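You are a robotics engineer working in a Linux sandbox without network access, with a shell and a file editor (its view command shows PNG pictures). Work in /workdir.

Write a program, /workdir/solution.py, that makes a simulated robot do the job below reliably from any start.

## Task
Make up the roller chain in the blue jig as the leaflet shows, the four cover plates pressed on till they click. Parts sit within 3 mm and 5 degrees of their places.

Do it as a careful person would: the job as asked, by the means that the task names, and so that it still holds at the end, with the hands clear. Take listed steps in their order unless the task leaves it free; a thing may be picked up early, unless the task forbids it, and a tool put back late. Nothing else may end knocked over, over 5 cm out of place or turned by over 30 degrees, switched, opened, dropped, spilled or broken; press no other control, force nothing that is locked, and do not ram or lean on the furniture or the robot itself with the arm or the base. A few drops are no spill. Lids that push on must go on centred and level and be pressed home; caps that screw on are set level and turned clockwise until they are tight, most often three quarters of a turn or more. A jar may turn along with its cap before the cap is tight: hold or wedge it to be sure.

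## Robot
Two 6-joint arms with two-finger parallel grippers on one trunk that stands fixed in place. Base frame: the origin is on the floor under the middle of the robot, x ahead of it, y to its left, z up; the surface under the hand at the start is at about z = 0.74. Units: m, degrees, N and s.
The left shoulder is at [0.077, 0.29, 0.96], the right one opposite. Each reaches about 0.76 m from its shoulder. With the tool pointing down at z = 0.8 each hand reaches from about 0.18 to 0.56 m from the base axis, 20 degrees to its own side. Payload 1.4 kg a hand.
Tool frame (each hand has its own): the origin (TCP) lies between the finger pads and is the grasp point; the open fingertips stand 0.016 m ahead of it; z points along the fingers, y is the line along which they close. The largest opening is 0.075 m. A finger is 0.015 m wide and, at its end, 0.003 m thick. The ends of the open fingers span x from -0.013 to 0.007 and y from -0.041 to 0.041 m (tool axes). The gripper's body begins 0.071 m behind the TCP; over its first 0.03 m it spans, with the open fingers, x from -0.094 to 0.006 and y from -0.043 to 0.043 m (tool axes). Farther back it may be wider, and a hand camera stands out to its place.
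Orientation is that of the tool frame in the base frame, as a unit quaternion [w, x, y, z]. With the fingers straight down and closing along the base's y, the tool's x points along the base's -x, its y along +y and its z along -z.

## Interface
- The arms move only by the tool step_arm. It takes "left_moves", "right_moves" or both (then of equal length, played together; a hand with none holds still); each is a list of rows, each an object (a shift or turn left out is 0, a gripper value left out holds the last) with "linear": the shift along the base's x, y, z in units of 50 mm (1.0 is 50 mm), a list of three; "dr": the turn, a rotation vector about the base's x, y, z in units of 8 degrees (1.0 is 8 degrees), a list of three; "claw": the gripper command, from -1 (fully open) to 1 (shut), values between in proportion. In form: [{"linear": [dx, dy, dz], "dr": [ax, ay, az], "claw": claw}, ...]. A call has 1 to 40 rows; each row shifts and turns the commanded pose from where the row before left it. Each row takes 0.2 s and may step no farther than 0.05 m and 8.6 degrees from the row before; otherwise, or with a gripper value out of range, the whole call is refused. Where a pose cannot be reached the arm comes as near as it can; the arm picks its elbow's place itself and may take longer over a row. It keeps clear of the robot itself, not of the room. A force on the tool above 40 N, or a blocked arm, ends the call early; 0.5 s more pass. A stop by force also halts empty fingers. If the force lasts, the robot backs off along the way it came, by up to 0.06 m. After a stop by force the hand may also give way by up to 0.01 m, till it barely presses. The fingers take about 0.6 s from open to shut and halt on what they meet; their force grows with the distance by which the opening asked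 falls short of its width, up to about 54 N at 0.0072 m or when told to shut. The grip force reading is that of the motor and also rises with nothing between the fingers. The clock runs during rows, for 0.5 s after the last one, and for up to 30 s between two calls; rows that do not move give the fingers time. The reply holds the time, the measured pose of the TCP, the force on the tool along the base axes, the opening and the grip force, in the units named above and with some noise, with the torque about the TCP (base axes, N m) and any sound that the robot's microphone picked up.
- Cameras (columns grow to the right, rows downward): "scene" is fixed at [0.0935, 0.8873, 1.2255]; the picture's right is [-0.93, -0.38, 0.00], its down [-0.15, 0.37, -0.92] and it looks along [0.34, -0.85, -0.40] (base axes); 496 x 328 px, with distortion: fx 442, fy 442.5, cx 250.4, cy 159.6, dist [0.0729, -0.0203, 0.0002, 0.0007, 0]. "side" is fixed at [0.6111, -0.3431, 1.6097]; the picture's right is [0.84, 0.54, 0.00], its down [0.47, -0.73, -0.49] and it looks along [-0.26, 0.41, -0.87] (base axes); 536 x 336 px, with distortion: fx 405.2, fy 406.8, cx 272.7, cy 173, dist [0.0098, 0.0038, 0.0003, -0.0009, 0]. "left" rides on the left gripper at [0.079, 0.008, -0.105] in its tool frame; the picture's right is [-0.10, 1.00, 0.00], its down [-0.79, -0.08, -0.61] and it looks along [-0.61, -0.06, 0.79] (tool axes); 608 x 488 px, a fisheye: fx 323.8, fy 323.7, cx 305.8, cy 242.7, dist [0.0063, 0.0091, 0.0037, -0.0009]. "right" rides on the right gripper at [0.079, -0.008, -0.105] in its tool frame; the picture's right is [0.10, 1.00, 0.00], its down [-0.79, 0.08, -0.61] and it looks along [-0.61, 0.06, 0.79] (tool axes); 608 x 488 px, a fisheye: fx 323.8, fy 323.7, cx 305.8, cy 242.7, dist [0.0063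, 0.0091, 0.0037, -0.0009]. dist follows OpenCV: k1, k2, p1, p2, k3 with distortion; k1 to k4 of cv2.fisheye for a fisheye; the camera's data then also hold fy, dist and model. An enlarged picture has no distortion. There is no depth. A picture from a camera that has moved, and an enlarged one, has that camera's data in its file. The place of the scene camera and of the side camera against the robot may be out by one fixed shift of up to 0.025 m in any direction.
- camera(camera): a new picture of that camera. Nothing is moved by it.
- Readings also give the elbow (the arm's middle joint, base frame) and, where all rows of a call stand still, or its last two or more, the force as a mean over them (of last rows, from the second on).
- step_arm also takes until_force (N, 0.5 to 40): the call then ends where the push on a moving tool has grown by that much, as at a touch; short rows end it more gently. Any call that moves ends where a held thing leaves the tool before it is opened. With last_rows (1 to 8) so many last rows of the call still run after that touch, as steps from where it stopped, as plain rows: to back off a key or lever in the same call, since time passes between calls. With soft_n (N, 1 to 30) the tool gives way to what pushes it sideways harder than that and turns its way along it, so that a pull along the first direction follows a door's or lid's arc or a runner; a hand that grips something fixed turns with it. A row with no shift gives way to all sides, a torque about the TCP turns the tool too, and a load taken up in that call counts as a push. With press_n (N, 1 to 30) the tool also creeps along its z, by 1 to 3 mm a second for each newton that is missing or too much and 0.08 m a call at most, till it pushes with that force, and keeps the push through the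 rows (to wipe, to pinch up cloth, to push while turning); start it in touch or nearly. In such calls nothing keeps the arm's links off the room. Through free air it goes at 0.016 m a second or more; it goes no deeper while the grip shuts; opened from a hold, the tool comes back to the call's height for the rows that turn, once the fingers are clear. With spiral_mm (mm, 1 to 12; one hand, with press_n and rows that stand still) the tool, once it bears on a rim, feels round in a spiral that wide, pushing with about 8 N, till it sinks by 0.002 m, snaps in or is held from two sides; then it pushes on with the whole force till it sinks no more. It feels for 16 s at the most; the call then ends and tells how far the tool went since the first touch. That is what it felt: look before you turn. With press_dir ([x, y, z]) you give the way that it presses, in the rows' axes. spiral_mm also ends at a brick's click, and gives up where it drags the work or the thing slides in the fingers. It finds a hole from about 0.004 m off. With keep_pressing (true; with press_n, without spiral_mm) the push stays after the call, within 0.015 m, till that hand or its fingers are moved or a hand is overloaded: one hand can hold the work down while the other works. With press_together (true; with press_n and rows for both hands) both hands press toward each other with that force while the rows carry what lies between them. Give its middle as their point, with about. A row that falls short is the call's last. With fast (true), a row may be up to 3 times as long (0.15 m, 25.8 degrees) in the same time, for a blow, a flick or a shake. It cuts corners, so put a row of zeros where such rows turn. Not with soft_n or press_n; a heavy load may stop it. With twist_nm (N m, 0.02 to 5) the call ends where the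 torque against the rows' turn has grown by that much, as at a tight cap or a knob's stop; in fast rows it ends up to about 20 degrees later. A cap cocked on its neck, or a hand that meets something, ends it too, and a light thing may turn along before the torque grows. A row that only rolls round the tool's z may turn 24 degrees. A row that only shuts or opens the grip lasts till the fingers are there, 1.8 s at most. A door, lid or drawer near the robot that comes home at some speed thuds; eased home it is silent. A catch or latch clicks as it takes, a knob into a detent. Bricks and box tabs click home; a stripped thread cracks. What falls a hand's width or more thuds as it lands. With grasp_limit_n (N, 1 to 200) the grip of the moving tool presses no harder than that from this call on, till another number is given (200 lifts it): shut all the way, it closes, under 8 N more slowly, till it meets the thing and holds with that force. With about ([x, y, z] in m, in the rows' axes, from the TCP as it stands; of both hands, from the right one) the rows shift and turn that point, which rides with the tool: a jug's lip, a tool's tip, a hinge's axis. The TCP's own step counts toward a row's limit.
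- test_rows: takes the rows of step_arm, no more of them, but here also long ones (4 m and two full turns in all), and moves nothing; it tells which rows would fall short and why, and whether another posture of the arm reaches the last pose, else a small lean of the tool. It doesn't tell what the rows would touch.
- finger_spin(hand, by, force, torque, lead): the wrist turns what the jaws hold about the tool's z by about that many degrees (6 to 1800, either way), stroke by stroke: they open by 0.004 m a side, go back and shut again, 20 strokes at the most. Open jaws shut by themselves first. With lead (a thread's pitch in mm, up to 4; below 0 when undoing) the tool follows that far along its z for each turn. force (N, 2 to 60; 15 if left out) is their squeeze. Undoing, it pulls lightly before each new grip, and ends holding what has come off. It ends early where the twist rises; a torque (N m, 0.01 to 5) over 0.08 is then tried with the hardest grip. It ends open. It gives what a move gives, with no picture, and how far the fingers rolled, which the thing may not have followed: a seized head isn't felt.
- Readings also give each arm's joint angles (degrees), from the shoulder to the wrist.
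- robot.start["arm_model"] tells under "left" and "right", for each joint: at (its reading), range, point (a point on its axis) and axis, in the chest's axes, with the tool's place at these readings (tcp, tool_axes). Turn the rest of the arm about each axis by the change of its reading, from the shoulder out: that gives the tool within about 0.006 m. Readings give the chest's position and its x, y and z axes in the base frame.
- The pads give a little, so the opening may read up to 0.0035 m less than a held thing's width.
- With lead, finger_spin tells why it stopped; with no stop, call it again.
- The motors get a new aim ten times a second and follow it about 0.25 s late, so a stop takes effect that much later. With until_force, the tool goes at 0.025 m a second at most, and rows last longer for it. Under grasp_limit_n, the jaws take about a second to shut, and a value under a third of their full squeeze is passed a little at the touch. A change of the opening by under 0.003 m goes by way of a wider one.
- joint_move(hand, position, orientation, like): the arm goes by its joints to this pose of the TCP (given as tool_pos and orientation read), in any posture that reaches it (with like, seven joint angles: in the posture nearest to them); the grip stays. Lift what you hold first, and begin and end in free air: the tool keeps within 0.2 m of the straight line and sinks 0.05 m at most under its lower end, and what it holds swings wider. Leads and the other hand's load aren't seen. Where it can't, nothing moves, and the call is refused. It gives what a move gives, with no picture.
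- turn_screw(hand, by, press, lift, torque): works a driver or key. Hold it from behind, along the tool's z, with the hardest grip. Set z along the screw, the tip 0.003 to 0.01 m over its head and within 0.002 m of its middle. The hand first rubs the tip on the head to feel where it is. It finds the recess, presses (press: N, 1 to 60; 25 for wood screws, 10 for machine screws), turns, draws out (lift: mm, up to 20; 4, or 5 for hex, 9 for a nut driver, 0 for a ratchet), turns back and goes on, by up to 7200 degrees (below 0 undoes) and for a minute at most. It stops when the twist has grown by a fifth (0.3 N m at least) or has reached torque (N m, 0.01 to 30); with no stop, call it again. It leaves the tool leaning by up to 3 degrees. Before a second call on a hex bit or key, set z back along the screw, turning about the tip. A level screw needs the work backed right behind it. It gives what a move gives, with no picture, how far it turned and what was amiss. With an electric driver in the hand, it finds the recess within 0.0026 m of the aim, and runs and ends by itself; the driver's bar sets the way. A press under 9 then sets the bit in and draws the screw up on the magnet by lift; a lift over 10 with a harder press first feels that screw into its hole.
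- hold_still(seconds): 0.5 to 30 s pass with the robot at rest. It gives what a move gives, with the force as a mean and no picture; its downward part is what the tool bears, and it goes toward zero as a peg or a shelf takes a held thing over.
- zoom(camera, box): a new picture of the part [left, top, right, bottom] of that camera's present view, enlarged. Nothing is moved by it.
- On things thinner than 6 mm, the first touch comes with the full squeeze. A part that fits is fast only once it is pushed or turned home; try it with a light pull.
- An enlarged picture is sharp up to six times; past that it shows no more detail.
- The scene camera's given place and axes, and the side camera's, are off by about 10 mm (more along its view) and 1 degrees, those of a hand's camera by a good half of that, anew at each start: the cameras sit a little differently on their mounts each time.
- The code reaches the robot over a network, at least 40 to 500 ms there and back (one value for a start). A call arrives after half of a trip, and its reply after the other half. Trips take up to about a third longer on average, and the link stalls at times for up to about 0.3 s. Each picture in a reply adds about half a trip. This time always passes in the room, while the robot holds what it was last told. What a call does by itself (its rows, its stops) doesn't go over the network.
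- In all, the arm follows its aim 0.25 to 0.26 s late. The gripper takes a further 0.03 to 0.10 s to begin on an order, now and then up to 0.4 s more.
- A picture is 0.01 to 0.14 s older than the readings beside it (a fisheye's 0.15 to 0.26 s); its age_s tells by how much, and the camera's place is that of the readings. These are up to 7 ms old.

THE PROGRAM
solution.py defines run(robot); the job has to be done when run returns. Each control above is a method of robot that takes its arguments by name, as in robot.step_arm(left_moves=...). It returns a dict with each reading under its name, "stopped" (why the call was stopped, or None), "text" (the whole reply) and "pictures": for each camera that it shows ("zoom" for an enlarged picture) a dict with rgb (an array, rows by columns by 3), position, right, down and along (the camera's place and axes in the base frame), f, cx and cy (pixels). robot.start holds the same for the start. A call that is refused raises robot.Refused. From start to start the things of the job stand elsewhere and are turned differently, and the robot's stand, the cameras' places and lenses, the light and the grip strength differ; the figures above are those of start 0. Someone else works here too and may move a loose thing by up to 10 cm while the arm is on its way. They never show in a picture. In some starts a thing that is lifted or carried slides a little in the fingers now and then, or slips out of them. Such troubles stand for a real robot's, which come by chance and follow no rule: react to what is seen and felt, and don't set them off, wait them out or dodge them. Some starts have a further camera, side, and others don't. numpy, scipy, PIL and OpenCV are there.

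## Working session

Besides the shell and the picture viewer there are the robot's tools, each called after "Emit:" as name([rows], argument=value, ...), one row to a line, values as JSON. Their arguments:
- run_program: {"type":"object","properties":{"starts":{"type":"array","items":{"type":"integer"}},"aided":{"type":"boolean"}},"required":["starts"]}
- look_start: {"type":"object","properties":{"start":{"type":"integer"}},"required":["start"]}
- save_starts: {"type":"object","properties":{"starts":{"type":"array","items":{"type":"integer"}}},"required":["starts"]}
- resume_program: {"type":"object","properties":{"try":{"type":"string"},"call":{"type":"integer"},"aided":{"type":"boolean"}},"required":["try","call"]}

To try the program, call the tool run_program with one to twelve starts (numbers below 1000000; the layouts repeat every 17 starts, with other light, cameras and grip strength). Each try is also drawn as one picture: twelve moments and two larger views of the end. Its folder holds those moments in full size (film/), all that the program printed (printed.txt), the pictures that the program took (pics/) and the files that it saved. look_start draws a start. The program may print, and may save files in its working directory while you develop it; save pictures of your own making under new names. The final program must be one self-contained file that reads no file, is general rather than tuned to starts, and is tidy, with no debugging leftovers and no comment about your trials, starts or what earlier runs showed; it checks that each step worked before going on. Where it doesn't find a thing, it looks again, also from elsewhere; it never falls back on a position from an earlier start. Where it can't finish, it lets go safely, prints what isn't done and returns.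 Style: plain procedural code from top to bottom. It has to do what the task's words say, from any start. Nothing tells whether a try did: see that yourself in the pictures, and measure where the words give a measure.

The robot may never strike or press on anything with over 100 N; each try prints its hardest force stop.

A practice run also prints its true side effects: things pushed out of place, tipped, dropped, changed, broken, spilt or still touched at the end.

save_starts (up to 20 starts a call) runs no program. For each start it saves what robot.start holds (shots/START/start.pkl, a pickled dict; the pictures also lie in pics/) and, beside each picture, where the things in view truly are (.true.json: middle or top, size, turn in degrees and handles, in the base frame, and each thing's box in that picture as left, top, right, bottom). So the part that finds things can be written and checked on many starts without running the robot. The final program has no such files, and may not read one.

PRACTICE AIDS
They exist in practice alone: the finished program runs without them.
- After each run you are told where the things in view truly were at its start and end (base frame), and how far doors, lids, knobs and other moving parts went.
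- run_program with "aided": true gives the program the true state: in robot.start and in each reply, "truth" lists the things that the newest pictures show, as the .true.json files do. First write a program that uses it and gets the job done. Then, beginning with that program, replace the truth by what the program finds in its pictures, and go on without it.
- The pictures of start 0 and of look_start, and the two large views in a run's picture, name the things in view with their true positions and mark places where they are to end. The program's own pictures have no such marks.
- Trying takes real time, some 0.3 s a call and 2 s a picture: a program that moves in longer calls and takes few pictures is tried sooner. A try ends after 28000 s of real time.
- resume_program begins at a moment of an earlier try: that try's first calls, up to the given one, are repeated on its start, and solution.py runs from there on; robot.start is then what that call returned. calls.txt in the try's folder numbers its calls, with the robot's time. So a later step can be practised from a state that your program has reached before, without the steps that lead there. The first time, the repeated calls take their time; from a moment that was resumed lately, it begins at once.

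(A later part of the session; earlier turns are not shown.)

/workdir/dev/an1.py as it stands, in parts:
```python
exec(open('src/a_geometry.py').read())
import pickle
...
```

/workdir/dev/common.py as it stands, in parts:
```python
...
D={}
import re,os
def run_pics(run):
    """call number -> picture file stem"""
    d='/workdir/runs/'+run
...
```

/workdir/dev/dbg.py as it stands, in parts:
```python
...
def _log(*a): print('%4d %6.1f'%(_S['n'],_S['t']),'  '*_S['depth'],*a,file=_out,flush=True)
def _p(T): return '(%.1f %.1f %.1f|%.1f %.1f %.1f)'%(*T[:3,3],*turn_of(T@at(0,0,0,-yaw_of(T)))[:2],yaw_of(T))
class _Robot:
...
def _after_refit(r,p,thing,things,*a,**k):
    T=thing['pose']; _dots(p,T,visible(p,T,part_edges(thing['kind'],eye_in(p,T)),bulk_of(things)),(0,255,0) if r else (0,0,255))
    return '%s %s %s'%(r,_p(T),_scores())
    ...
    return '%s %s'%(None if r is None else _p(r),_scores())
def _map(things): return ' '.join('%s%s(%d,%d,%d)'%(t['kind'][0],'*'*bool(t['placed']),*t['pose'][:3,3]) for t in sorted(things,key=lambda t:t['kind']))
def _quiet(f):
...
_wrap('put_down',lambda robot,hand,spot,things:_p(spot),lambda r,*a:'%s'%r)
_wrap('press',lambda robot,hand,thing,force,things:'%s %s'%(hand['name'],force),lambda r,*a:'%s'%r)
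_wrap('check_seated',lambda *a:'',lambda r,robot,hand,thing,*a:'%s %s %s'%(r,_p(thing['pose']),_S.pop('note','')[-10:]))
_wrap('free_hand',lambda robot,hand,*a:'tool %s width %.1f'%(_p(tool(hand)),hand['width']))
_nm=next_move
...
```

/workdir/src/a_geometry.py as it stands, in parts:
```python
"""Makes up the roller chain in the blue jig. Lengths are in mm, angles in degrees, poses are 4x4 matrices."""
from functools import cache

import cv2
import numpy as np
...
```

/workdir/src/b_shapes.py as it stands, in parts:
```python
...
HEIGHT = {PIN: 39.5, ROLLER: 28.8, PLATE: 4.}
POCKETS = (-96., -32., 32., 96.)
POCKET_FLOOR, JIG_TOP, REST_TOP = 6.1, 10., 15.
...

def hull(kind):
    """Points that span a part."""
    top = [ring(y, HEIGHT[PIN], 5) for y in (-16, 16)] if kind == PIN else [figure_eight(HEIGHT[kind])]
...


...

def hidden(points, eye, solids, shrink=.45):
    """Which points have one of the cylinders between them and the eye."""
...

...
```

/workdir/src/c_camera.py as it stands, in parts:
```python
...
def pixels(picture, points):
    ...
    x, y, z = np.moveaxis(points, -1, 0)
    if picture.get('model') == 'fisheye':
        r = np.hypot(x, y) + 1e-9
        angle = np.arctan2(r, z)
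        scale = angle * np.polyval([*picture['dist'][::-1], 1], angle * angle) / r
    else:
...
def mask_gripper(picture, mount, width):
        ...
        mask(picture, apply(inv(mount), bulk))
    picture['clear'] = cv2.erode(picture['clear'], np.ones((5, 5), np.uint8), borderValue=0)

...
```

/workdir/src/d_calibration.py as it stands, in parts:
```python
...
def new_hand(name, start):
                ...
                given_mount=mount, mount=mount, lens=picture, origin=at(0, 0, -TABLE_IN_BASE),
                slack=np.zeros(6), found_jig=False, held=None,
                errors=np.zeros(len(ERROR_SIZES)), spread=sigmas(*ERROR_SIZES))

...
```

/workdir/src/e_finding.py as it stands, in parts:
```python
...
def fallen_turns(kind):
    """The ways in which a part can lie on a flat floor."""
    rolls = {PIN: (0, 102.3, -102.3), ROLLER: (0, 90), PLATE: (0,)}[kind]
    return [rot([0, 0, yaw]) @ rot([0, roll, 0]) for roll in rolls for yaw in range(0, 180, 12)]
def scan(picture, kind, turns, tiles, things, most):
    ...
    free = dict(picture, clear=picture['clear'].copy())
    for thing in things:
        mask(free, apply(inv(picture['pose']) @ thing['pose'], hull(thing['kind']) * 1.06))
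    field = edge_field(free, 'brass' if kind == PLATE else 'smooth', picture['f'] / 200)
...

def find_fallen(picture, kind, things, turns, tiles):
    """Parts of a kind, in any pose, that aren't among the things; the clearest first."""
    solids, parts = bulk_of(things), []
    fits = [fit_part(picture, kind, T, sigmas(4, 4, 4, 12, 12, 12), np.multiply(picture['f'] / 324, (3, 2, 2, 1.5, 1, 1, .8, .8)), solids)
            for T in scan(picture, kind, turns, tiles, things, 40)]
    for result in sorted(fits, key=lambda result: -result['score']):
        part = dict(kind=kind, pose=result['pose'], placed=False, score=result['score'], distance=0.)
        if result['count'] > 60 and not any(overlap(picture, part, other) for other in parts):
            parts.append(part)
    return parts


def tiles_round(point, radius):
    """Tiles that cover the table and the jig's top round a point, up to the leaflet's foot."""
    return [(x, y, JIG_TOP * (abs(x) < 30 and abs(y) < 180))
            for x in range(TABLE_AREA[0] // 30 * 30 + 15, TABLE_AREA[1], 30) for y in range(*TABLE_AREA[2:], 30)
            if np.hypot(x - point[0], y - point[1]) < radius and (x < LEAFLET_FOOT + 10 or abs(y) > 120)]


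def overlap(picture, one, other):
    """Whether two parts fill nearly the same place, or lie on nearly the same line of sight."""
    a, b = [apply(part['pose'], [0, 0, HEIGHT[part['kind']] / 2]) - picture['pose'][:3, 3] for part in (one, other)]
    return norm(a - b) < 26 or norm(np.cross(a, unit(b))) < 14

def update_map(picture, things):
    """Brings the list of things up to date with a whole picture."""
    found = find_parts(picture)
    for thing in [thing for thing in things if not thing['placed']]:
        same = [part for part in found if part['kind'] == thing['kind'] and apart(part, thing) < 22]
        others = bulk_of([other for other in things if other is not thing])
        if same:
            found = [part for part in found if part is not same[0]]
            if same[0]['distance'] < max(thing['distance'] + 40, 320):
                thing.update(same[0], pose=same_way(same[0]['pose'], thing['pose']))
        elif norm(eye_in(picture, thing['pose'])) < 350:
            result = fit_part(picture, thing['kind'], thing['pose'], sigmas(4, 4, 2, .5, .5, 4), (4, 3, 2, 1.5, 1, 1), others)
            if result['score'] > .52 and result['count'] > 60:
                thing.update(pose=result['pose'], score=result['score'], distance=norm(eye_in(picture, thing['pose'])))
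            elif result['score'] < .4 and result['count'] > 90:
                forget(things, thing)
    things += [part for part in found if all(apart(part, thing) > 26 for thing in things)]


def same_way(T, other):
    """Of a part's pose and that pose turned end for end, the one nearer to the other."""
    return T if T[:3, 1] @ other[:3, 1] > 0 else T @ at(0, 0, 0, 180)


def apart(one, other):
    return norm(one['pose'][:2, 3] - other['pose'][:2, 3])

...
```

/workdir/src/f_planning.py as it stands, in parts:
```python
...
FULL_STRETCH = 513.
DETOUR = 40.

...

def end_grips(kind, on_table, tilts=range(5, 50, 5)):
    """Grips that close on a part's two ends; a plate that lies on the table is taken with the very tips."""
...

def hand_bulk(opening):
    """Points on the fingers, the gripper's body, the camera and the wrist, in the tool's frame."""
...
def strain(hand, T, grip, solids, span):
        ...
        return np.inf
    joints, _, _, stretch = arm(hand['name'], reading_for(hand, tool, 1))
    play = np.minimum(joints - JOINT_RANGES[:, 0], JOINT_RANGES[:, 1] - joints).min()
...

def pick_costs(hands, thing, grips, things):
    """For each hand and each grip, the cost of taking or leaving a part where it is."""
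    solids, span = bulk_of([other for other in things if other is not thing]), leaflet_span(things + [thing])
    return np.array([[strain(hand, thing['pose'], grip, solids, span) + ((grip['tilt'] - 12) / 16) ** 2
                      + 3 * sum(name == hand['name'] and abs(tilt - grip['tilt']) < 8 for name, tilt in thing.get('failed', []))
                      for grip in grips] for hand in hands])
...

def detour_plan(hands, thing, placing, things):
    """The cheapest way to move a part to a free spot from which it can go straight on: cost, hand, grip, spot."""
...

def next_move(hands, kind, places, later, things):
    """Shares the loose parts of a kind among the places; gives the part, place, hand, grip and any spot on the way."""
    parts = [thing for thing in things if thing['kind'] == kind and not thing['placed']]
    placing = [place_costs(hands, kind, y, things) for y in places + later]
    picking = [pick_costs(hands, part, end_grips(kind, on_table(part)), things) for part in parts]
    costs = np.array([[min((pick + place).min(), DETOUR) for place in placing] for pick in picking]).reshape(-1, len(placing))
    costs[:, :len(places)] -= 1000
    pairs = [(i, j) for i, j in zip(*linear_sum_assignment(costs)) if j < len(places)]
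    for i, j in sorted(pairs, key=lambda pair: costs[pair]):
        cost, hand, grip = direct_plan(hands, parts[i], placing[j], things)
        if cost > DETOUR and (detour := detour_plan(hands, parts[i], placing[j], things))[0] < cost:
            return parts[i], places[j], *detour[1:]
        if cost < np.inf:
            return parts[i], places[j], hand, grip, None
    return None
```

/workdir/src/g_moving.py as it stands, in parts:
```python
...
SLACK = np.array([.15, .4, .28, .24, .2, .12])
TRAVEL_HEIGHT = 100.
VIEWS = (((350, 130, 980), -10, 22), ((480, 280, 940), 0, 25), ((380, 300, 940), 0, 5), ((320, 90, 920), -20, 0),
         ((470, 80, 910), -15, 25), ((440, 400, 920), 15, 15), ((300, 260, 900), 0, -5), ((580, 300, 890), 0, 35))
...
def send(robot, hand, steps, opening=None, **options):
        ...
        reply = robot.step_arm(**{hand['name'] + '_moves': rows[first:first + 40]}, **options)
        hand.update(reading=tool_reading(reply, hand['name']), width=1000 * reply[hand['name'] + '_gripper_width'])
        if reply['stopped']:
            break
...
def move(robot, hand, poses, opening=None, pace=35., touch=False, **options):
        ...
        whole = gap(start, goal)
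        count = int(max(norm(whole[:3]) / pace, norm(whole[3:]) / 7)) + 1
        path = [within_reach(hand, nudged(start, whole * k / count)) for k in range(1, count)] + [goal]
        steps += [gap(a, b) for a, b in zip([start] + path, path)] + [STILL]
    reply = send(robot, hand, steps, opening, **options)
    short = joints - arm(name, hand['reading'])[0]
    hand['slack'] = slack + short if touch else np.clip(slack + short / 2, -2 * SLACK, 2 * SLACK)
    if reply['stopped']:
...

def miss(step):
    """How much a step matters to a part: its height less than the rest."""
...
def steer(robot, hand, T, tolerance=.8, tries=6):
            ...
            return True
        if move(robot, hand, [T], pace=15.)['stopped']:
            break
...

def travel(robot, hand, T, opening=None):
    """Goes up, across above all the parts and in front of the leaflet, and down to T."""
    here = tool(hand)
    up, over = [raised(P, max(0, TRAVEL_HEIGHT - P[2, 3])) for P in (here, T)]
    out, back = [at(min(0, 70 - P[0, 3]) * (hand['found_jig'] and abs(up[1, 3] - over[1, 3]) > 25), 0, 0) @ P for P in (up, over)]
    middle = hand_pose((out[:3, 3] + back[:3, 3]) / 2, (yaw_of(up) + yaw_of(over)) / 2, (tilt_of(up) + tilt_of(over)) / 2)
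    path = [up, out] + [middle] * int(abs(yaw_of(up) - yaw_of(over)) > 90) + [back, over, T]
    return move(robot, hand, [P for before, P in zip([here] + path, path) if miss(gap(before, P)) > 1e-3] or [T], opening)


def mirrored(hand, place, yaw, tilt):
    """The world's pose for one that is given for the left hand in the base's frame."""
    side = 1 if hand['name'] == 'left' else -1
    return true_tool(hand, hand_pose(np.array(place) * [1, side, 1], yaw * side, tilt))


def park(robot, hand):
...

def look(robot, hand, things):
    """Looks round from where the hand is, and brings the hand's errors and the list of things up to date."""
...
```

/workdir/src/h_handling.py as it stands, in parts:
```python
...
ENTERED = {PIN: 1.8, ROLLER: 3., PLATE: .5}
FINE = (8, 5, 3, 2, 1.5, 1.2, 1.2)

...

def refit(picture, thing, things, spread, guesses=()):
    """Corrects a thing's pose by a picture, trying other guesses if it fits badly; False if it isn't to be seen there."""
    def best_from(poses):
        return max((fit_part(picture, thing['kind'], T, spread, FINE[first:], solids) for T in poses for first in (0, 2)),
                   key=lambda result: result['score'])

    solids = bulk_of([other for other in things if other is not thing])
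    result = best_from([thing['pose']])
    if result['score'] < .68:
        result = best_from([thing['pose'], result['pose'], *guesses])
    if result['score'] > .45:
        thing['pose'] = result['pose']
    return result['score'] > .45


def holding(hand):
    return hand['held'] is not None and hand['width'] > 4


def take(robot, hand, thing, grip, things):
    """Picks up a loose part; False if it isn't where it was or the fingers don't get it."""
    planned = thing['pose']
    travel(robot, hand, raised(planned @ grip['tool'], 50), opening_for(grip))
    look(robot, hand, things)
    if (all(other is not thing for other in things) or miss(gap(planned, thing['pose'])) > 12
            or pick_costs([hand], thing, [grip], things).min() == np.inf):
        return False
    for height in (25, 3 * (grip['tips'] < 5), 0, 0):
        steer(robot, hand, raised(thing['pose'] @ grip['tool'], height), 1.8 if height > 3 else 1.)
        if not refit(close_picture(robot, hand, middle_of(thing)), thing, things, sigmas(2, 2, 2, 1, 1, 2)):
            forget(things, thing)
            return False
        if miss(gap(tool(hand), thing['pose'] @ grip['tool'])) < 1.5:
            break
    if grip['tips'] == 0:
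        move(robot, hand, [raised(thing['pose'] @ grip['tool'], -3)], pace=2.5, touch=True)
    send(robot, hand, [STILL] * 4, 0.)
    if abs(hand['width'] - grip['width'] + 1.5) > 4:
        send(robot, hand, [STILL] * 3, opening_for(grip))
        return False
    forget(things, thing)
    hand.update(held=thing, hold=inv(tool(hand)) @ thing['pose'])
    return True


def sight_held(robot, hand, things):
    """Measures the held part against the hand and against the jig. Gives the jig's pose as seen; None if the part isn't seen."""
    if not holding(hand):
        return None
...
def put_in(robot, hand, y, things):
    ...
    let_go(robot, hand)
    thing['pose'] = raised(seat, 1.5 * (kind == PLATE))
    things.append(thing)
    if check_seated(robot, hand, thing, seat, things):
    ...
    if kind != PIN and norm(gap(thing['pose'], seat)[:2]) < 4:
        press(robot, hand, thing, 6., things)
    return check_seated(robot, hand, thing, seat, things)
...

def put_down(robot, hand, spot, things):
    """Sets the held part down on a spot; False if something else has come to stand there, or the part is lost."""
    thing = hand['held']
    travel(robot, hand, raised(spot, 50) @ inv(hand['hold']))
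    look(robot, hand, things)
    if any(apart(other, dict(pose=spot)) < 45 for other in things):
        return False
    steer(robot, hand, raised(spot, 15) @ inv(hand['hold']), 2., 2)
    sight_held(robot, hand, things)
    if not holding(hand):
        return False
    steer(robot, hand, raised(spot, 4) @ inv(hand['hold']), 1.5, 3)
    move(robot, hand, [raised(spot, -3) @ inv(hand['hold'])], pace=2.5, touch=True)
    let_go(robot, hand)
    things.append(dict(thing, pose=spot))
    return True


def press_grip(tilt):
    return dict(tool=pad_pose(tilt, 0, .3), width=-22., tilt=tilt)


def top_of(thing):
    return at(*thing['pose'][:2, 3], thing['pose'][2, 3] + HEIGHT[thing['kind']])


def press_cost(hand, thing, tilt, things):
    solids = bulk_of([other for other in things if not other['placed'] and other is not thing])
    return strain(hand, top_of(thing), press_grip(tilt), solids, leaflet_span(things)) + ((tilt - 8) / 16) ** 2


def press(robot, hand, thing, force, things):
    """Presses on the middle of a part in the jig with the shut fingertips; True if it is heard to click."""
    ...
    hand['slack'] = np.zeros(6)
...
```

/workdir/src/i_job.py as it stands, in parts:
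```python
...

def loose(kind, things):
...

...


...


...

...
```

View /workdir/dev/a.jpg

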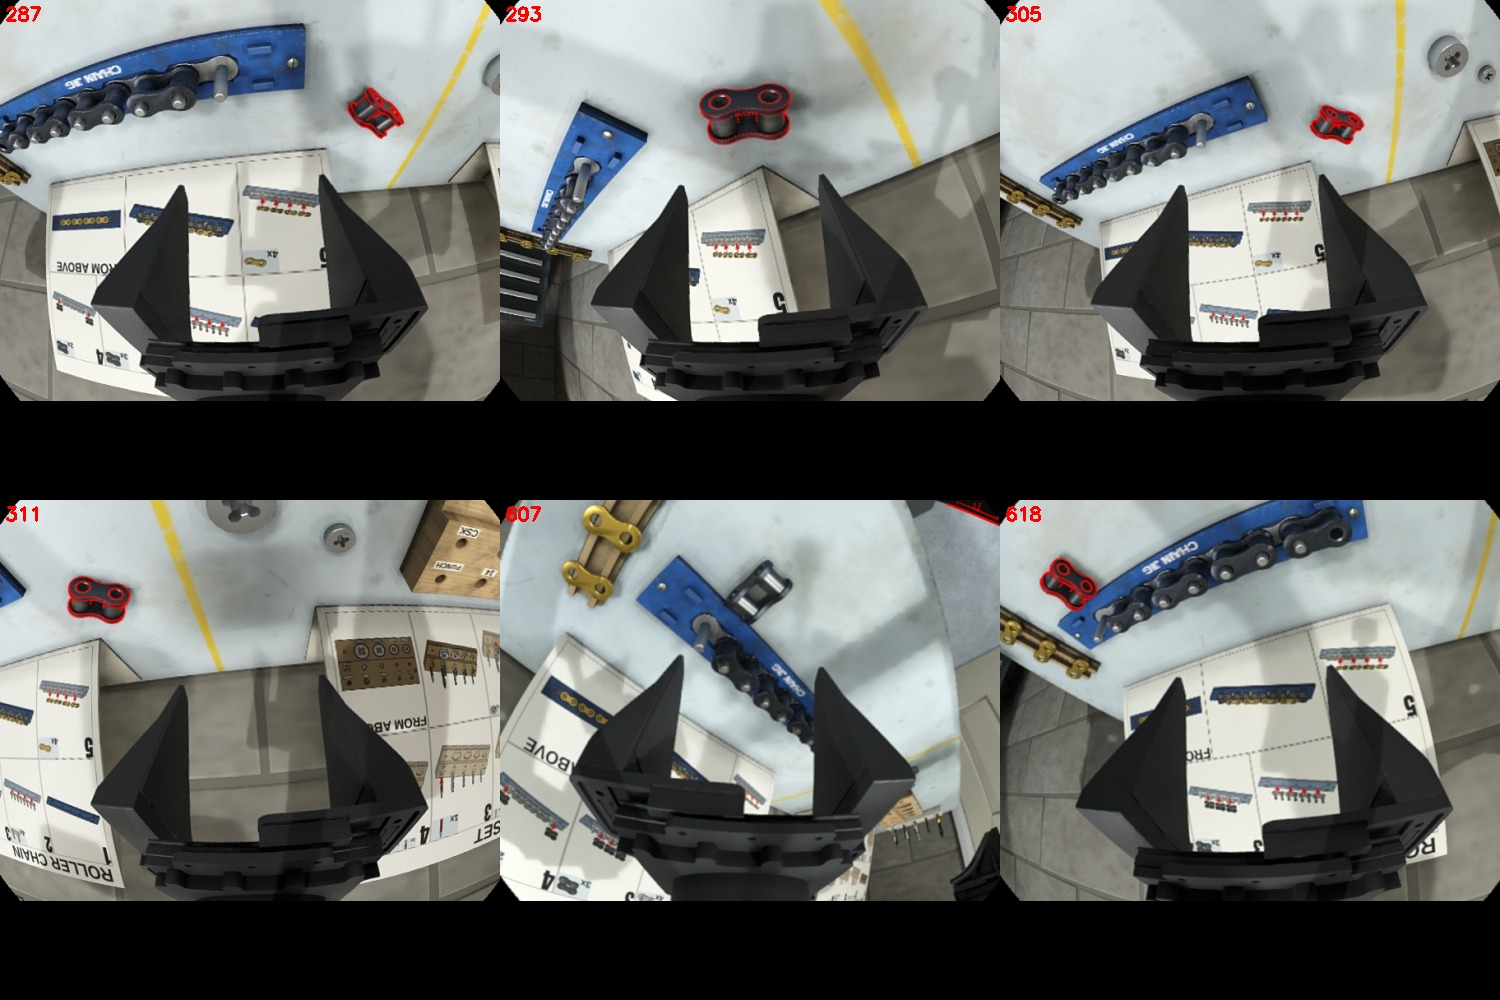

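```bash
cd /workdir; python3 - <<'E'
exec(open('/workdir/dev/ed.py').read())
f='src/b_shapes.py'
sub(f,"POCKETS = (","NUMBER = {PIN: 4, ROLLER: 5, PLATE: 4}\nLYING_ROLL = {PIN: 102.3, ROLLER: 90.}\nPOCKETS = (")
sub(f,"def hull(kind):","@cache\ndef hull(kind):")
sub(f,"def hidden(points",'''def right_way_up(kind, T):
    """Roller links and plates are the same on both sides: of their two poses, the one that has z upward."""
    return T if kind == PIN or T[2, 2] > 0 else T @ pose(rot([0, 180, 0]), [0, 0, HEIGHT[kind]])


def lean_of(kind, T):
    return np.degrees(np.arccos(min(1, T[2, 2] if kind == PIN else abs(T[2, 2]))))


def middle_of(thing):
    return apply(thing['pose'], [0, 0, HEIGHT[thing['kind']] / 2])


def hidden(points''')
f='src/c_camera.py'
sub(f,"""    picture['clear'] = cv2.erode(""","""    if picture.get('model') == 'fisheye':
        v, u = np.indices(picture['clear'].shape)
        picture['clear'][np.hypot(u - picture['cx'], v - picture['cy']) > 1.08 * picture['f']] = 0
    picture['clear'] = cv2.erode(""")
f='src/e_finding.py'
sub(f,"rolls = {PIN: (0, 102.3, -102.3), ROLLER: (0, 90), PLATE: (0,)}[kind]","rolls = {PIN: (0, LYING_ROLL[PIN], -LYING_ROLL[PIN]), ROLLER: (0, LYING_ROLL[ROLLER]), PLATE: (0,)}[kind]")
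sub(f,"""    for thing in things:
        mask(free,""","""    for thing in (thing for thing in things if kind != PLATE or thing['kind'] == PLATE):
        mask(free,""")
between(f,"def find_fallen","def overlap",'''def find_fallen(picture, kind, things, turns, tiles):
    """Parts of a kind, in any pose, that aren't among the things; the clearest first."""
    solids, widths, parts = bulk_of(things), np.multiply(picture['f'] / 324, (3, 2, 2, 1.5, 1, 1, .8, .8)), []
    fits = [fit_part(picture, kind, T, sigmas(4, 4, 4, 12, 12, 12), widths, solids)
            for T in scan(picture, kind, turns, tiles, things, 40)]
    for result in sorted(fits, key=lambda result: -result['score']):
        part = dict(kind=kind, pose=right_way_up(kind, result['pose']), placed=False, score=result['score'], distance=0.)
        if (result['count'] > .5 * len(part_edges(kind, eye_in(picture, part['pose'])))
                and not any(overlap(picture, part, other) for other in parts)
                and all(norm(middle_of(part) - middle_of(thing)) > 14 for thing in things if thing['kind'] == kind)):
            parts.append(part)
    return parts


def tiles_round(point, radius):
    """Tiles that cover the table, the jig and the chain's top round a point, up to the leaflet's foot."""
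    return [(x, y, floor) for x in range(-255, TABLE_AREA[1], 30) for y in range(*TABLE_AREA[2:], 30)
            if np.hypot(x - point[0], y - point[1]) < radius and (x < LEAFLET_FOOT + 10 or abs(y) > 120)
            for floor in ((JIG_TOP, 40.) if abs(x) < 30 and abs(y) < 180 else (0.,))]


''')
sub(f,"a, b = [apply(part['pose'], [0, 0, HEIGHT[part['kind']] / 2]) - picture['pose'][:3, 3] for part in (one, other)]","a, b = [middle_of(part) - picture['pose'][:3, 3] for part in (one, other)]")
between(f,"def update_map","def same_way",'''def update_map(picture, things):
    """Brings the list of things up to date with a whole picture."""
    found = find_parts(picture)
    for thing in [thing for thing in things if not thing['placed']]:
        same = [part for part in found if part['kind'] == thing['kind'] and apart(part, thing) < 22 and not astray(thing)]
        others = bulk_of([other for other in things if other is not thing])
        if same:
            found = [part for part in found if part is not same[0]]
            if same[0]['distance'] < max(thing['distance'] + 40, 320):
                thing.update(same[0], pose=same_way(same[0]['pose'], thing['pose']))
        elif norm(eye_in(picture, thing['pose'])) < 350:
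            result = fit_part(picture, thing['kind'], thing['pose'], sigmas(4, 4, 2, 1, 1, 4), (4, 3, 2, 1.5, 1, 1), others)
            if result['score'] > .52 and result['count'] > 60:
                thing.update(pose=result['pose'], score=result['score'], distance=norm(eye_in(picture, thing['pose'])))
            elif result['score'] < .4 and result['count'] > 90:
                forget(things, thing)
    things += [part for part in found if all(apart(part, thing) > 26 for thing in things)]


def astray(thing):
    """Whether a loose part has fallen over or lies on the jig."""
    x, y, _ = abs(middle_of(thing))
    return not thing['placed'] and (lean_of(thing['kind'], thing['pose']) > 7 or (x < 38 and y < 185))


''')
sub(f,"    return norm(one['pose'][:2, 3] - other['pose'][:2, 3])","    return norm((middle_of(one) - middle_of(other))[:2])")

f='src/f_planning.py'
between(f,"def end_grips","def hand_bulk",'''def end_grips(kind, on_table):
    """Grips that close on an upright part's two ends; a plate that lies on the table is taken with the very tips."""
    flat = kind == PLATE and on_table
    levels, width = (0., 2.5) if flat else GRIP_LEVELS[kind], GRIP_WIDTHS[kind][0]
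    return [dict(tool=at(0, 0, 0, flip) @ pad_pose(tilt, *levels), width=width, opening=min(OPEN, width + 22), tilt=tilt,
                 on_floor=flat, cost=0.) for tilt in range(5, 50, 5) for flip in (0, 180)]


def pinches(kind):
    """Where the fingers can close on a part: the point between them, their direction and the width."""
    (length, across), top = GRIP_WIDTHS[kind], GRIP_LEVELS[kind][1]
    found = []
    for z in (top, top + 4.5) if kind == PIN else (top,):
        found += [((0, 0, z), (0, 1, 0), length)]
        found += [((0, end, z), rot([0, 0, skew])[0], across) for end in (-16, 16) for skew in (-25, 0, 25)]
    if kind != PLATE:
        found += [((0, 0, 2.2), (0, 1, 0), 58.)]
    if kind == ROLLER:
        found += [((0, 0, HEIGHT[kind] / 2), (0, 0, 1), HEIGHT[kind])]
    return found


def pinches_cleanly(kind, grip):
    """Whether nothing of the part meets the closing fingers before the pinch does."""
    x, y, z = apply(inv(grip['tool']), hull(kind)).T
    return not ((abs(y) > grip['width'] / 2 + 1.5) & (z < 19) & (x < 11) & (x > -9 - .85 * (16 - z))).any()


def all_grips(thing):
    """Grips on a part in any pose, as deep as the floor under it allows."""
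    kind, T = thing['kind'], thing['pose']
    floor, deepest = apply(T, hull(kind))[:, 2].min(), 4. if kind == PLATE else 8.5
    if kind == PLATE and not on_table(thing) and not astray(thing):
        return end_grips(kind, False)
    grips = []
    for (point, direction, width), side, tilt, tight in product(pinches(kind), (1, -1), TILTS, (False, True)):
        y = side * T[:3, :3] @ direction
        if abs(y[2]) > .6:
            continue
        x = unit(np.cross(y, UP))
        frame, opening = pose(np.c_[x, y, np.cross(x, y)], apply(T, point)), min(OPEN, width + (11 if tight else 22))
        bulk = hand_bulk(opening)
        heights = apply(frame @ pad_pose(tilt, -deepest, 0), bulk)[:, 2] - floor - np.where(bulk[:, 2] < -60, 3, 2 * (kind != PLATE))
        depth = min(deepest / (1 + tight), deepest + heights.min())
        grip = dict(tool=inv(T) @ frame @ pad_pose(tilt, -max(depth, 1), 0), width=width, opening=opening, tilt=tilt,
                    on_floor=kind == PLATE and depth < deepest + .5 + heights.min() < depth + 1,
                    cost=.8 * (deepest - depth) + 2 * (width < 30) + 3 * tight)
        if depth > (1.2 if kind == PLATE else 2.5) and pinches_cleanly(kind, grip):
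            grips.append(grip)
    return grips


@cache
''')
sub(f,"DETOUR = 40.","TILTS = (-25, -12, 5, 15, 25, 35, 45, 52, 57, 61)\nDETOUR = 40.")
sub('src/a_geometry.py','from functools import cache\n','from functools import cache\nfrom itertools import product\n')
between(f,"    joints, _, _, stretch = arm(hand['name'], reading_for","def pick_costs",'''    reading = reading_for(hand, tool, 1)
    (joints, _, _, stretch), above = arm(hand['name'], reading), arm(hand['name'], raised(reading, 50))[0]
    play = min(np.minimum(angles - JOINT_RANGES[:, 0], JOINT_RANGES[:, 1] - angles).min() + spare
               for angles, spare in ((joints, 0), (above, 5)))
    if stretch > FULL_STRETCH or play < 6:
        return np.inf
    bulk = hand_bulk(grip['opening'])
    points = apply(tool, bulk)
    x, y, z = points.T
    floor = np.where((abs(x) < 33) & (abs(y) < 183), np.where(abs(abs(y) - 144) < 12, 16, JIG_TOP), -5)
    room = min(clearance(points, solids[norm(solids[:, :2] - T[:2, 3], axis=1) < 210], span),
               (z - np.maximum(floor, 0) + 3)[bulk[:, 2] < -60].min())
    if room < 1 or (z - floor).min() < -1:
        return np.inf
    return (max(0, stretch - 478) / 8) ** 2 + (max(0, 25 - play) / 6) ** 2 + (max(0, 11 - room) / 2) ** 2


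''')
sub(f,"+ ((grip['tilt'] - 12) / 16) ** 2\n","+ ((grip['tilt'] - 12) / 16) ** 2 + grip['cost']\n")
between(f,"def detour_plan","def next_move",'''def free_spots(things):
    solids, chosen = bulk_of(things), []
    spots = np.array([(x, y) for x in range(-180, 91, 15) for y in range(-170, 331, 20) if abs(x) > 70 or y > 230])
    room = (norm(spots[:, None] - solids[:, :2], axis=-1) - solids[:, 2]).min(1, initial=200)
    for spot in spots[np.argsort(-room)][:(room > 40).sum()]:
        if len(chosen) < 16 and all(norm(spot - other) > 55 for other in chosen):
            chosen.append(spot)
    return chosen


def releases(kind, grip):
    """The poses in which a part in this grip may be let go over the origin, with the hand at yaw 0, and their costs.

    One that leans by less than 30 degrees falls upright; else it has to lie on its side."""
    level = tilt_of(grip['tool']) if kind == PIN else (tilt_of(grip['tool']) + 90) % 180 - 90
    for tilt in sorted({round(tilt) for tilt in (np.clip(level, -25, 61), np.clip(level, -15, 40), grip['tilt'])}):
        T = rested(kind, (hand_pose([0, 0, 0], 0, tilt) @ inv(grip['tool']))[:3, :3], 0, 0)
        drop, lean = max(0, -apply(T @ grip['tool'], finger_bulk(0)[0])[:, 2].min()), lean_of(kind, T)
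        if lean < 30:
            yield raised(T, drop), drop + (lean / 9) ** 2
        elif kind != PLATE and abs(lean - LYING_ROLL[kind]) < 20 and abs(T[2, 1]) < .3:
            yield raised(T, drop), drop + 3 * DETOUR


def settled(kind, T):
    """Where a part that is let go at T comes to rest."""
    return at(*T[:2, 3], 0, yaw_of(T)) if lean_of(kind, T) < 40 else T


def onward_cost(hands, thing, placing, things):
    """What is left to do for a part that has been set down. One on its side is best stood up near a shoulder, its top toward it."""
    if not astray(thing):
        return min(direct_plan(hands, thing, placing, things)[0], 2 * DETOUR)
    costs = []
    for hand in hands:
        way = (apply(hand['origin'], SHOULDER[hand['name']]) - middle_of(thing))[:2]
        facing = unit(way) @ unit(thing['pose'][:2, 2])
        costs.append(30 * (1 - (facing if thing['kind'] == PIN else abs(facing))) + (max(0, norm(way) - 330) / 30) ** 2)
    return min(costs)


def detour_plan(hands, thing, placing, things):
    """The cheapest way to move a part to a free spot from which it goes on best: cost, hand, grip, spot."""
    kind, others, grips = thing['kind'], [other for other in things if other is not thing], all_grips(thing)
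    solids, span, spots = bulk_of(others), leaflet_span(things), free_spots(others)
    options = []
    for hand, costs in zip(hands, pick_costs(hands, thing, grips, things)):
        takes = sorted(((cost + more, grip, T) for cost, grip in zip(costs, grips) if cost < np.inf
                        for T, more in releases(kind, grip)), key=lambda take: take[0])
        for cost, grip, T in takes[:8] + [take for take in takes[8:] if lean_of(kind, take[2]) > 40][:2]:
            for P in (at(*spot, 0, yaw) @ T for spot in spots for yaw in range(-100, 101, 20)):
                options.append((cost + strain(hand, P, grip, solids, span) + norm(gap(P, thing['pose'])[:2]) / 200, hand, grip, P))
    best, onward = (np.inf, None, None, None), {}
    for cost, hand, grip, P in sorted(options, key=lambda option: option[0]):
        if cost >= best[0]:
            break
        there = dict(kind=kind, pose=settled(kind, P), placed=False)
        key = *(middle_of(there) // 25), yaw_of(P) % (360 if astray(there) else 180) // 15
        if key not in onward:
            onward[key] = onward_cost(hands, there, placing, others)
        if cost + onward[key] < best[0]:
            best = cost + onward[key], hand, grip, P
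    return best


''')
between(f,"def next_move",None,'''def next_move(hands, kind, places, later, things):
    """Shares the loose parts of a kind among the places; gives the part, place, hand, grip and any spot on the way.

    A part that has gone astray is set right first."""
    placing = [place_costs(hands, kind, y, things) for y in places + later]
    for thing in filter(astray, things):
        cost, *way = detour_plan(hands, thing, np.min(placing, 0) if thing['kind'] == kind else 0, things)
        if cost < np.inf:
            return thing, None, *way
    parts = [thing for thing in things if thing['kind'] == kind and not thing['placed'] and not astray(thing)]
    picking = [pick_costs(hands, part, end_grips(kind, on_table(part)), things) for part in parts]
    costs = np.array([[min((pick + place).min(), DETOUR) for place in placing] for pick in picking]).reshape(-1, len(placing))
    costs[:, :len(places)] -= 1000
    pairs = [(i, j) for i, j in zip(*linear_sum_assignment(costs)) if j < len(places)]
    for i, j in sorted(pairs, key=lambda pair: costs[pair]):
        cost, hand, grip = direct_plan(hands, parts[i], placing[j], things)
        if cost > DETOUR and (detour := detour_plan(hands, parts[i], placing[j], things))[0] < cost:
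            return parts[i], places[j], *detour[1:]
        if cost < np.inf:
            return parts[i], places[j], hand, grip, None
    return None
''')

f='src/g_moving.py'
sub(f,"""width=1000 * reply[hand['name'] + '_gripper_width'])
""","""width=1000 * reply[hand['name'] + '_gripper_width'],
                    bearing=reply[hand['name'] + '_contact_force'][2])
        hand['clicked'] |= bool(re.search(r'heard:.*(snap|click)', reply['text']))
""")
sub('src/a_geometry.py','from functools import cache\n','import re\nfrom functools import cache\n')
sub('src/d_calibration.py',"held=None,\n","held=None, clicked=False, bearing=0.,\n")
sub(f,"""    short = joints - arm(name, hand['reading'])[0]
    hand['slack'] = slack + short if touch else""","""    short = joints - arm(name, hand['reading'])[0]
    hand['slack'] = slack + short if touch or blocked(hand, poses[-1]) else""")
sub(f,"def miss(step):",'''def blocked(hand, T):
    """Whether the tool has come to bear on something above T."""
    return hand['bearing'] > 4 and tool(hand)[2, 3] > T[2, 3] + 2


def miss(step):''')
sub(f,"if move(robot, hand, [T], pace=15.)['stopped']:","if move(robot, hand, [T], pace=15.)['stopped'] or blocked(hand, T):")
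between(f,"def travel(","def mirrored",'''def travel(robot, hand, T, opening=None):
    """Goes up, across above all the parts, and down to T. It keeps in front of the leaflet, and carries parts beside the chain."""
    here = tool(hand)
    up, over = [raised(P, max(0, TRAVEL_HEIGHT - P[2, 3])) for P in (here, T)]
    lanes = [min(P[0, 3], 70) for P in (up, over)]
    if hand['held']:
        behind = any(P[0, 3] > 30 and abs(P[1, 3]) < 200 for P in (up, over))
        lanes = [62, 62] if behind else [min(x, -70) for x in lanes]
    sideways = hand['found_jig'] and abs(up[1, 3] - over[1, 3]) > 25
    out, back = [at((x - P[0, 3]) * sideways, 0, 0) @ P for x, P in zip(lanes, (up, over))]
    middle = hand_pose((out[:3, 3] + back[:3, 3]) / 2, (yaw_of(up) + yaw_of(over)) / 2, (tilt_of(up) + tilt_of(over)) / 2)
    path = [up, out] + [middle] * int(abs(yaw_of(up) - yaw_of(over)) > 90) + [back, over, T]
    return move(robot, hand, [P for before, P in zip([here] + path, path) if miss(gap(before, P)) > 1e-3] or [T], opening)


''')
between(f,"def look(",None,'''def refit(picture, thing, things, spread, guesses=()):
    """Corrects a thing's pose by an enlarged picture, trying other guesses if it fits badly; False if it isn't seen there."""
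    def best_from(poses):
        return max((fit_part(picture, thing['kind'], T, spread, FINE[first:], solids) for T in poses for first in (0, 2)),
                   key=lambda result: result['score'])

    solids = bulk_of([other for other in things if other is not thing])
    result = best_from([thing['pose']])
    if result['score'] < .68:
        result = best_from([thing['pose'], result['pose'], *guesses])
    if result['score'] > .45:
        thing.update(pose=result['pose'], score=result['score'])
    return result['score'] > .45


def count(kind, things):
    return sum(thing['kind'] == kind for thing in things)


def look(robot, hand, things, lost=None):
    """Looks round from where the hand is, and brings the hand's errors and the list of things up to date.

    A part of the kind `lost` is sought in every pose, and the likeliest finds are checked in enlarged pictures."""
    picture = whole_picture(robot, hand)
    hand['found_jig'] = hand['found_jig'] or place_jig_roughly(hand, picture)
    if not hand['found_jig']:
        return
    if hand['held']:
        mask(picture, apply(inv(hand['mount']) @ hand['hold'], hull(hand['held']['kind']) * [1.3, 1.15, 1.1]))
    sight_jig(hand, picture, things)
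    if lost:
        for part in find_fallen(picture, lost, things, fallen_turns(lost), tiles_round(tool(hand)[:2, 3], 230))[:3]:
            half = np.clip(22000 / norm(eye_in(picture, part['pose'])), 55, 135)
            if (part['score'] > .42 and refit(close_picture(robot, hand, middle_of(part), half), part, things, sigmas(3, 3, 3, 8, 8, 8))
                    and part['score'] > .58):
                things.append(part)
                break
    update_map(picture, things)


def seek(robot, hand, kind, points, things):
    """Looks down on one point of the table after the other till a lost part is found."""
    known = count(kind, things)
    for point in points:
        out = unit((point - apply(hand['origin'], SHOULDER[hand['name']]))[:2])
        x, y = point[:2] - 35 * out
        travel(robot, hand, hand_pose([min(x, 80), y, 125], np.degrees(np.arctan2(out[1], out[0])), 12), OPEN)
        look(robot, hand, things, kind)
        if count(kind, things) > known:
            break


def survey(robot, hands, things, views, lost=None):
    """Looks the table over with one hand after the other; if a kind is sought, only till one more of it is found."""
    known = count(lost, things)
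    for hand, other in zip(hands, hands[::-1]):
        for view in views:
            if count(lost, things) > known:
                return
            park(robot, other)
            travel(robot, hand, mirrored(hand, *view), OPEN)
            look(robot, hand, things, lost)
''')
sub(f,"TRAVEL_HEIGHT = 100.","TRAVEL_HEIGHT = 100.\nFINE = (8, 5, 3, 2, 1.5, 1.2, 1.2)")
sub(f,"""        count = int(max(norm(whole[:3]) / pace, norm(whole[3:]) / 7)) + 1
        path = [within_reach(hand, nudged(start, whole * k / count)) for k in range(1, count)] + [goal]""","""        rows = int(max(norm(whole[:3]) / pace, norm(whole[3:]) / 7)) + 1
        path = [within_reach(hand, nudged(start, whole * k / rows)) for k in range(1, rows)] + [goal]""")

f='src/h_handling.py'
between(f,"FINE = (8","def holding","\n\n")
between(f,"def take(","def sight_held",'''def take(robot, hand, thing, grip, things):
    """Picks up a loose part; False if it isn't where it was or the fingers don't get it."""
    planned = thing['pose']
    travel(robot, hand, raised(planned @ grip['tool'], 50), grip['opening'])
    look(robot, hand, things)
    if (all(other is not thing for other in things) or miss(gap(planned, thing['pose'])) > 12
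            or pick_costs([hand], thing, [grip], things).min() == np.inf):
        return False
    spread, low = sigmas(2, 2, 2, *[3 if astray(thing) else 1] * 2, 2), 3 * grip['on_floor']
    for height in (25, low + 1, low, low):
        steer(robot, hand, raised(thing['pose'] @ grip['tool'], height), 1.8 if height > 10 else 1.)
        if not refit(close_picture(robot, hand, middle_of(thing)), thing, things, spread):
            move(robot, hand, [raised(tool(hand), 30)], pace=15.)
            forget(things, thing)
            return False
        if miss(gap(tool(hand), raised(thing['pose'] @ grip['tool'], low))) < 1.3:
            break
    if grip['on_floor']:
        move(robot, hand, [raised(thing['pose'] @ grip['tool'], -3)], pace=2.5, touch=True)
    send(robot, hand, [STILL] * 4, 0.)
    if abs(hand['width'] - grip['width'] + 1.5) > 4:
        send(robot, hand, [STILL] * 4, grip['opening'])
        return False
    forget(things, thing)
    hand.update(held=thing, hold=inv(tool(hand)) @ thing['pose'], clicked=False)
    return True


''')
sub(f,"""    thing['pose'] = raised(seat, 1.5 * (kind == PLATE))
""","""    thing.update(pose=raised(seat, 1.5 * (kind == PLATE)), clicked=hand['clicked'])
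""")
sub(f,"press(robot, hand, thing, 6., things)","press(robot, hand, thing, thing['pose'][2, 3] - seat[2, 3] + 3, things)")
between(f,"def put_down",None,'''def put_down(robot, hand, spot, things):
    """Sets the held part down on a spot; False if something else has come to stand there, or the part is lost."""
    thing = hand['held']
    travel(robot, hand, raised(spot, 50) @ inv(hand['hold']))
    if not holding(hand):
        return False
    look(robot, hand, things)
    if any(apart(other, dict(thing, pose=spot)) < 40 for other in things):
        return False
    steer(robot, hand, raised(spot, 15) @ inv(hand['hold']), 2., 2)
    sight_held(robot, hand, things)
    if not holding(hand):
        return False
    steer(robot, hand, raised(spot, 4) @ inv(hand['hold']), 1.5, 3)
    move(robot, hand, [raised(spot, -3) @ inv(hand['hold'])], pace=2.5, touch=True)
    let_go(robot, hand)
    thing.update(pose=settled(thing['kind'], spot), failed=thing.get('failed', []))
    things.append(thing)
    return True


def press_plan(hands, thing, things):
    """The hand that best presses on the middle of a part in the jig, and the pose at which its shut fingertips touch it."""
    top, solids = at(*thing['pose'][:2, 3], thing['pose'][2, 3] + HEIGHT[thing['kind']]), bulk_of(loose(things, thing))
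    _, hand, tilt = min(((strain(hand, top, dict(tool=pad_pose(tilt, 0, .3), opening=0.), solids, leaflet_span(things))
                          + ((tilt - 8) / 16) ** 2, hand, tilt) for hand in hands for tilt in range(0, 50, 5)),
                        key=lambda option: option[0])
    return hand, top @ pad_pose(tilt, 0, .3)


def loose(things, but=None):
    return [thing for thing in things if not thing['placed'] and thing is not but]


def press(robot, hand, thing, depth, things):
    """Presses on a part with the shut fingertips, aiming this far below its top: the soft joints make some 0.7 N of each mm."""
    touch = press_plan([hand], thing, things)[1]
    hand['clicked'] = False
    travel(robot, hand, raised(touch, 30), 0.)
    jig = sight_jig(hand, close_picture(robot, hand, middle_of(thing)), things)
    touch = touch if jig is None else jig @ touch
    steer(robot, hand, raised(touch, 5), 1.2)
    move(robot, hand, [raised(touch, -depth)] * 2, pace=2.5, touch=True)
    move(robot, hand, [raised(touch, 5), raised(touch, 30)], pace=10.)
    send(robot, hand, [STILL] * 3, 60.)
    thing['clicked'] = thing.get('clicked', False) or hand['clicked']
''')

f='src/i_job.py'
between(f,"def loose(","def run(",'''def move_part(robot, hands, plan, things):
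    """Takes a part to its place, or to a spot on the way there; False if that went wrong.

    After a mishap the part is put back where it came from, or sought where it has fallen."""
    thing, y, hand, grip, spot = plan
    known, upright = count(thing['kind'], things), not astray(thing)
    park(robot, hands[hand is hands[0]])
    done = take(robot, hand, thing, grip, things)
    home, start = thing['pose'], middle_of(thing)
    if done and (put_in(robot, hand, y, things) if spot is None else put_down(robot, hand, spot, things)):
        return True
    thing.setdefault('failed', []).append((hand['name'], grip['tilt']))
    if holding(hand) and not put_down(robot, hand, home, things) and holding(hand):
        put_down(robot, hand, at(*free_spots(things)[0], 0), things)
    if hand['held']:
        print('A %s slipped out of the %s hand.' % (thing['kind'], hand['name']))
        hand['held'] = None
    if count(thing['kind'], things) < known:
        stop = tool(hand)[:3, 3]
        seek(robot, hand, thing['kind'], [(start + stop) / 2, stop, start][:1 + 2 * (norm((stop - start)[:2]) > 60)], things)
    return False


def lay_parts(robot, hands, things):
    """Lays all parts into the jig in the leaflet's order; False if it has to give up."""
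    setbacks = searches = 0
    while setbacks < 14 and searches < 4:
        to_do = [(kind, empty, list(later)) for kind, places, later in STEPS if (empty := empty_places(kind, places, things))]
        if not to_do:
            return True
        kind, places, later = to_do[0]
        plan = next_move([hand for hand in hands if hand['found_jig']], kind, places, later, things)
        if plan is None:
            searches += 1
            survey(robot, hands, things, VIEWS, kind)
        elif move_part(robot, hands, plan, things) and plan[-1] is None:
            setbacks = searches = 0
        else:
            setbacks += 1
    return False


def press_home(robot, hands, plate, things):
    """Presses a plate, harder each time, till it has clicked and is seen to lie on the roller links."""
    hand = press_plan(hands, plate, things)[0]
    park(robot, hands[hand is hands[0]])
    seat = at(*plate['pose'][:2, 3], SEAT[PLATE], yaw_of(plate['pose']))
    for depth in (9., 13., 18., 24.):
        press(robot, hand, plate, depth, things)
        if check_seated(robot, hand, plate, seat, things) and plate['clicked'] and plate['pose'][2, 3] < SEAT[PLATE] + 1.2:
            return True
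    return False


''')
f='dev/dbg.py'
sub(f,"_wrap('press',lambda robot,hand,thing,force,things:'%s %s'%(hand['name'],force),lambda r,*a:'%s'%r)","_wrap('press',lambda robot,hand,thing,force,things:'%s %s'%(hand['name'],force),lambda r,robot,hand,*a:'%s'%hand['clicked'])")
sub(f,"_wrap('free_hand',lambda robot,hand,*a:'tool %s width %.1f'%(_p(tool(hand)),hand['width']))","""_wrap('seek',lambda robot,hand,kind,points,things:'%s %s'%(kind,np.array(points)[:,:2].ravel()))
_wrap('find_fallen',None,lambda r,*a:' '.join('%.2f(%d,%d,%d l%d)'%(f['score'],*middle_of(f),lean_of(f['kind'],f['pose'])) for f in r[:3]))""")
sub(f,"def _p(T): return '(%.1f %.1f %.1f|%.1f %.1f %.1f)'%(*T[:3,3],*turn_of(T@at(0,0,0,-yaw_of(T)))[:2],yaw_of(T))","def _p(T): return '(%.1f %.1f %.1f|%.1f %.1f %.1f)'%(*T[:3,3],*turn_of(at(0,0,0,-yaw_of(T))@T)[:2],yaw_of(T))")
sub(f,"'*'*bool(t['placed'])","'~'*bool(astray(t))")
sub(f,"bulk_of(things)),(0,255,0)","bulk_of([t for t in things if t is not thing])),(0,255,0)")
E
cat > dev/plan1.py <<'E'
exec(open('/workdir/dev/common.py').read())
for k in map(int,sys.argv[1:]):
    S=shot(k); hands=[new_hand(h,S) for h in HANDS]; things=true_things(k); t0=time.time(); out=[]
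    for h in hands: h['origin']=at(-JIGS[k][0],-JIGS[k][1],-740)
    for kind,places,later in STEPS:
        places=list(places); n=0
        while places and n<12:
            n+=1; m=next_move(hands,kind,places,list(later),things)
            if m is None: out.append('FAIL %s %s'%(kind,places)); break
            t,y,h,g,spot=m; so=bulk_of([o for o in things if o is not t]); sp=leaflet_span(things); c=strain(h,t['pose'],g,so,sp)
            if spot is None:
                out.append('%s%s%d:%d'%(kind[0],h['name'][0].upper(),g['tilt'],c+place_costs([h],kind,y,things)[0,2*(g['tilt']//5-1)])); t.update(pose=at(0,y,SEAT[kind]),placed=True); places.remove(y)
            else:
                out.append('[%s%s%d w%d c%d %d+%d (%d,%d)->(%d,%d l%d)]'%(kind[0],h['name'][0].upper(),g['tilt'],g['width'],g['cost'],c,strain(h,spot,g,so,sp),*t['pose'][:2,3],*spot[:2,3],lean_of(kind,spot))); t['pose']=settled(kind,spot)
    print(k,'%.0fs'%(time.time()-t0),' '.join(out),flush=True)
E
export OMP_NUM_THREADS=1; python3 dev/plan1.py 0 1 2 3 4 5 6 7 > dev/o1.txt & python3 dev/plan1.py 8 9 10 11 12 13 14 15 16; wait; cat dev/o1.txt
```

```text
8 3s pL25:0 pL35:0 pL45:0 FAIL pin link [-96.0] rL30:0 rR35:0 rR45:17 rL25:0 rR25:0 cR30:0 cR35:0 cR45:1 [cR25 w58 c0 0+0 (22,-234)->(-135,-130 l0)] cL30:0
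9 2s pL10:0 pL15:0 pL20:0 pL35:0 rR10:0 rL10:0 [rL25 w26 c2 0+0 (123,323)->(90,330 l0)] rL20:0 rR30:0 FAIL roller link [128.0] cR10:0 cR15:0 cR25:0 cR40:0
10 1s pL15:0 pL20:0 pL25:0 pL35:0 rL15:0 rL40:0 rL45:0 rL10:0 rR20:0 cR25:0 cR35:0 cR45:1 cL45:14
11 1s pL10:0 pL10:0 pL15:0 pL25:0 rL10:0 rL10:0 rR20:0 rR10:0 rL10:0 cR15:0 cR25:0 cR35:0 cR45:15
12 4s pR15:0 pL20:0 pL30:0 [pL52 w10 c2 0+0 (200,226)->(-120,70 l0)] pR20:0 rR15:0 rR25:0 rL35:0 rR10:0 rL20:0 cR15:0 cR20:0 cR30:0 cR40:0
13 4s pL15:0 pL25:0 pL35:0 pL45:0 rL20:0 rL35:8 [rL52 w26 c2 0+0 (152,271)->(-180,130 l0)] rR25:0 rL15:0 rR15:0 cR20:0 cR25:0 cR35:0 cR45:5
14 1s pL10:0 pR10:0 pL20:0 pL30:0 rR10:0 rR15:0 rR45:0 rL10:0 rR20:0 cR10:0 cR10:0 cR20:0 cR30:0
15 5s pL10:0 pL15:0 pL20:0 [pL25 w10 c2 0+0 (136,221)->(-75,-90 l0)] pR10:0 rR10:0 rL10:0 rL30:0 rL10:0 rR20:0 cR10:0 cR15:0 cR25:0 cR40:0
16 1s pL10:0 pL20:0 pL20:0 pR25:0 rL10:0 rR10:0 rL20:0 rL10:0 rR10:0 cR10:0 cR15:0 cR25:0 cR40:0
0 1s pL10:0 pL10:0 pL20:0 pL30:2 rL10:0 rL10:0 rL20:0 rR10:0 rL10:0 cR15:0 cR25:0 cR35:0 cL45:11
1 6s pL15:0 pL20:0 pL25:0 [pL25 w10 c2 0+0 (78,367)->(15,330 l0)] pL35:0 rL20:0 rL45:1 rR45:12 rL10:0 rR20:0 cR25:0 cR35:0 cR45:1 [cR20 w58 c0 0+0 (39,-259)->(-180,-170 l0)] cL15:0
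2 6s pL15:0 pL20:0 pL25:0 [pL25 w10 c2 0+0 (93,258)->(-75,30 l0)] pR25:0 rL15:0 rL25:0 rR40:2 rL10:0 rR20:0 cR25:0 cR35:0 cR45:1 [cR25 w58 c0 0+0 (63,-207)->(-180,-170 l0)] cL15:0
3 2s pL15:0 pL20:0 pL25:0 pL40:0 rL15:0 rL20:0 rL30:0 rL10:0 rR20:0 cR25:0 cR35:0 cR45:1 [cR10 w58 c0 0+0 (7,-292)->(-180,-170 l0)] cL15:0
4 4s pL10:0 pL15:0 pL30:0 [pL45 w10 c2 0+0 (175,244)->(-180,90 l0)] pR10:0 rL10:0 rR10:0 rL25:0 rL10:0 rR5:0 cR10:0 cR15:0 cR25:0 cR40:0
5 2s pL15:0 pL20:0 pL25:0 pL40:0 rL15:0 rL20:0 rR40:0 rL10:0 rR20:0 cR25:0 cR35:0 cR45:1 [cR15 w58 c0 0+0 (13,-252)->(-180,-170 l0)] cL15:0
6 4s pL25:0 pL30:0 pL35:0 pL45:0 rL25:0 rL30:0 [rR45 w26 c2 0+0 (102,-264)->(-120,110 l0)] rR40:0 rL20:0 rR30:0 cR35:0 cR45:0 [cR10 w58 c0 0+0 (-42,-265)->(-180,-170 l0)] cL25:0 [cR25 w58 c0 0+0 (15,-260)->(-180,-170 l0)] cL30:0
7 2s pR15:0 pL30:0 pL40:0 pR45:1 rR15:0 rR20:0 rR45:2 rR10:0 [rL57 w26 c8 4+0 (169,317)->(30,330 l0)] rL25:0 cR10:0 cR15:0 cR20:0 cR30:0
```

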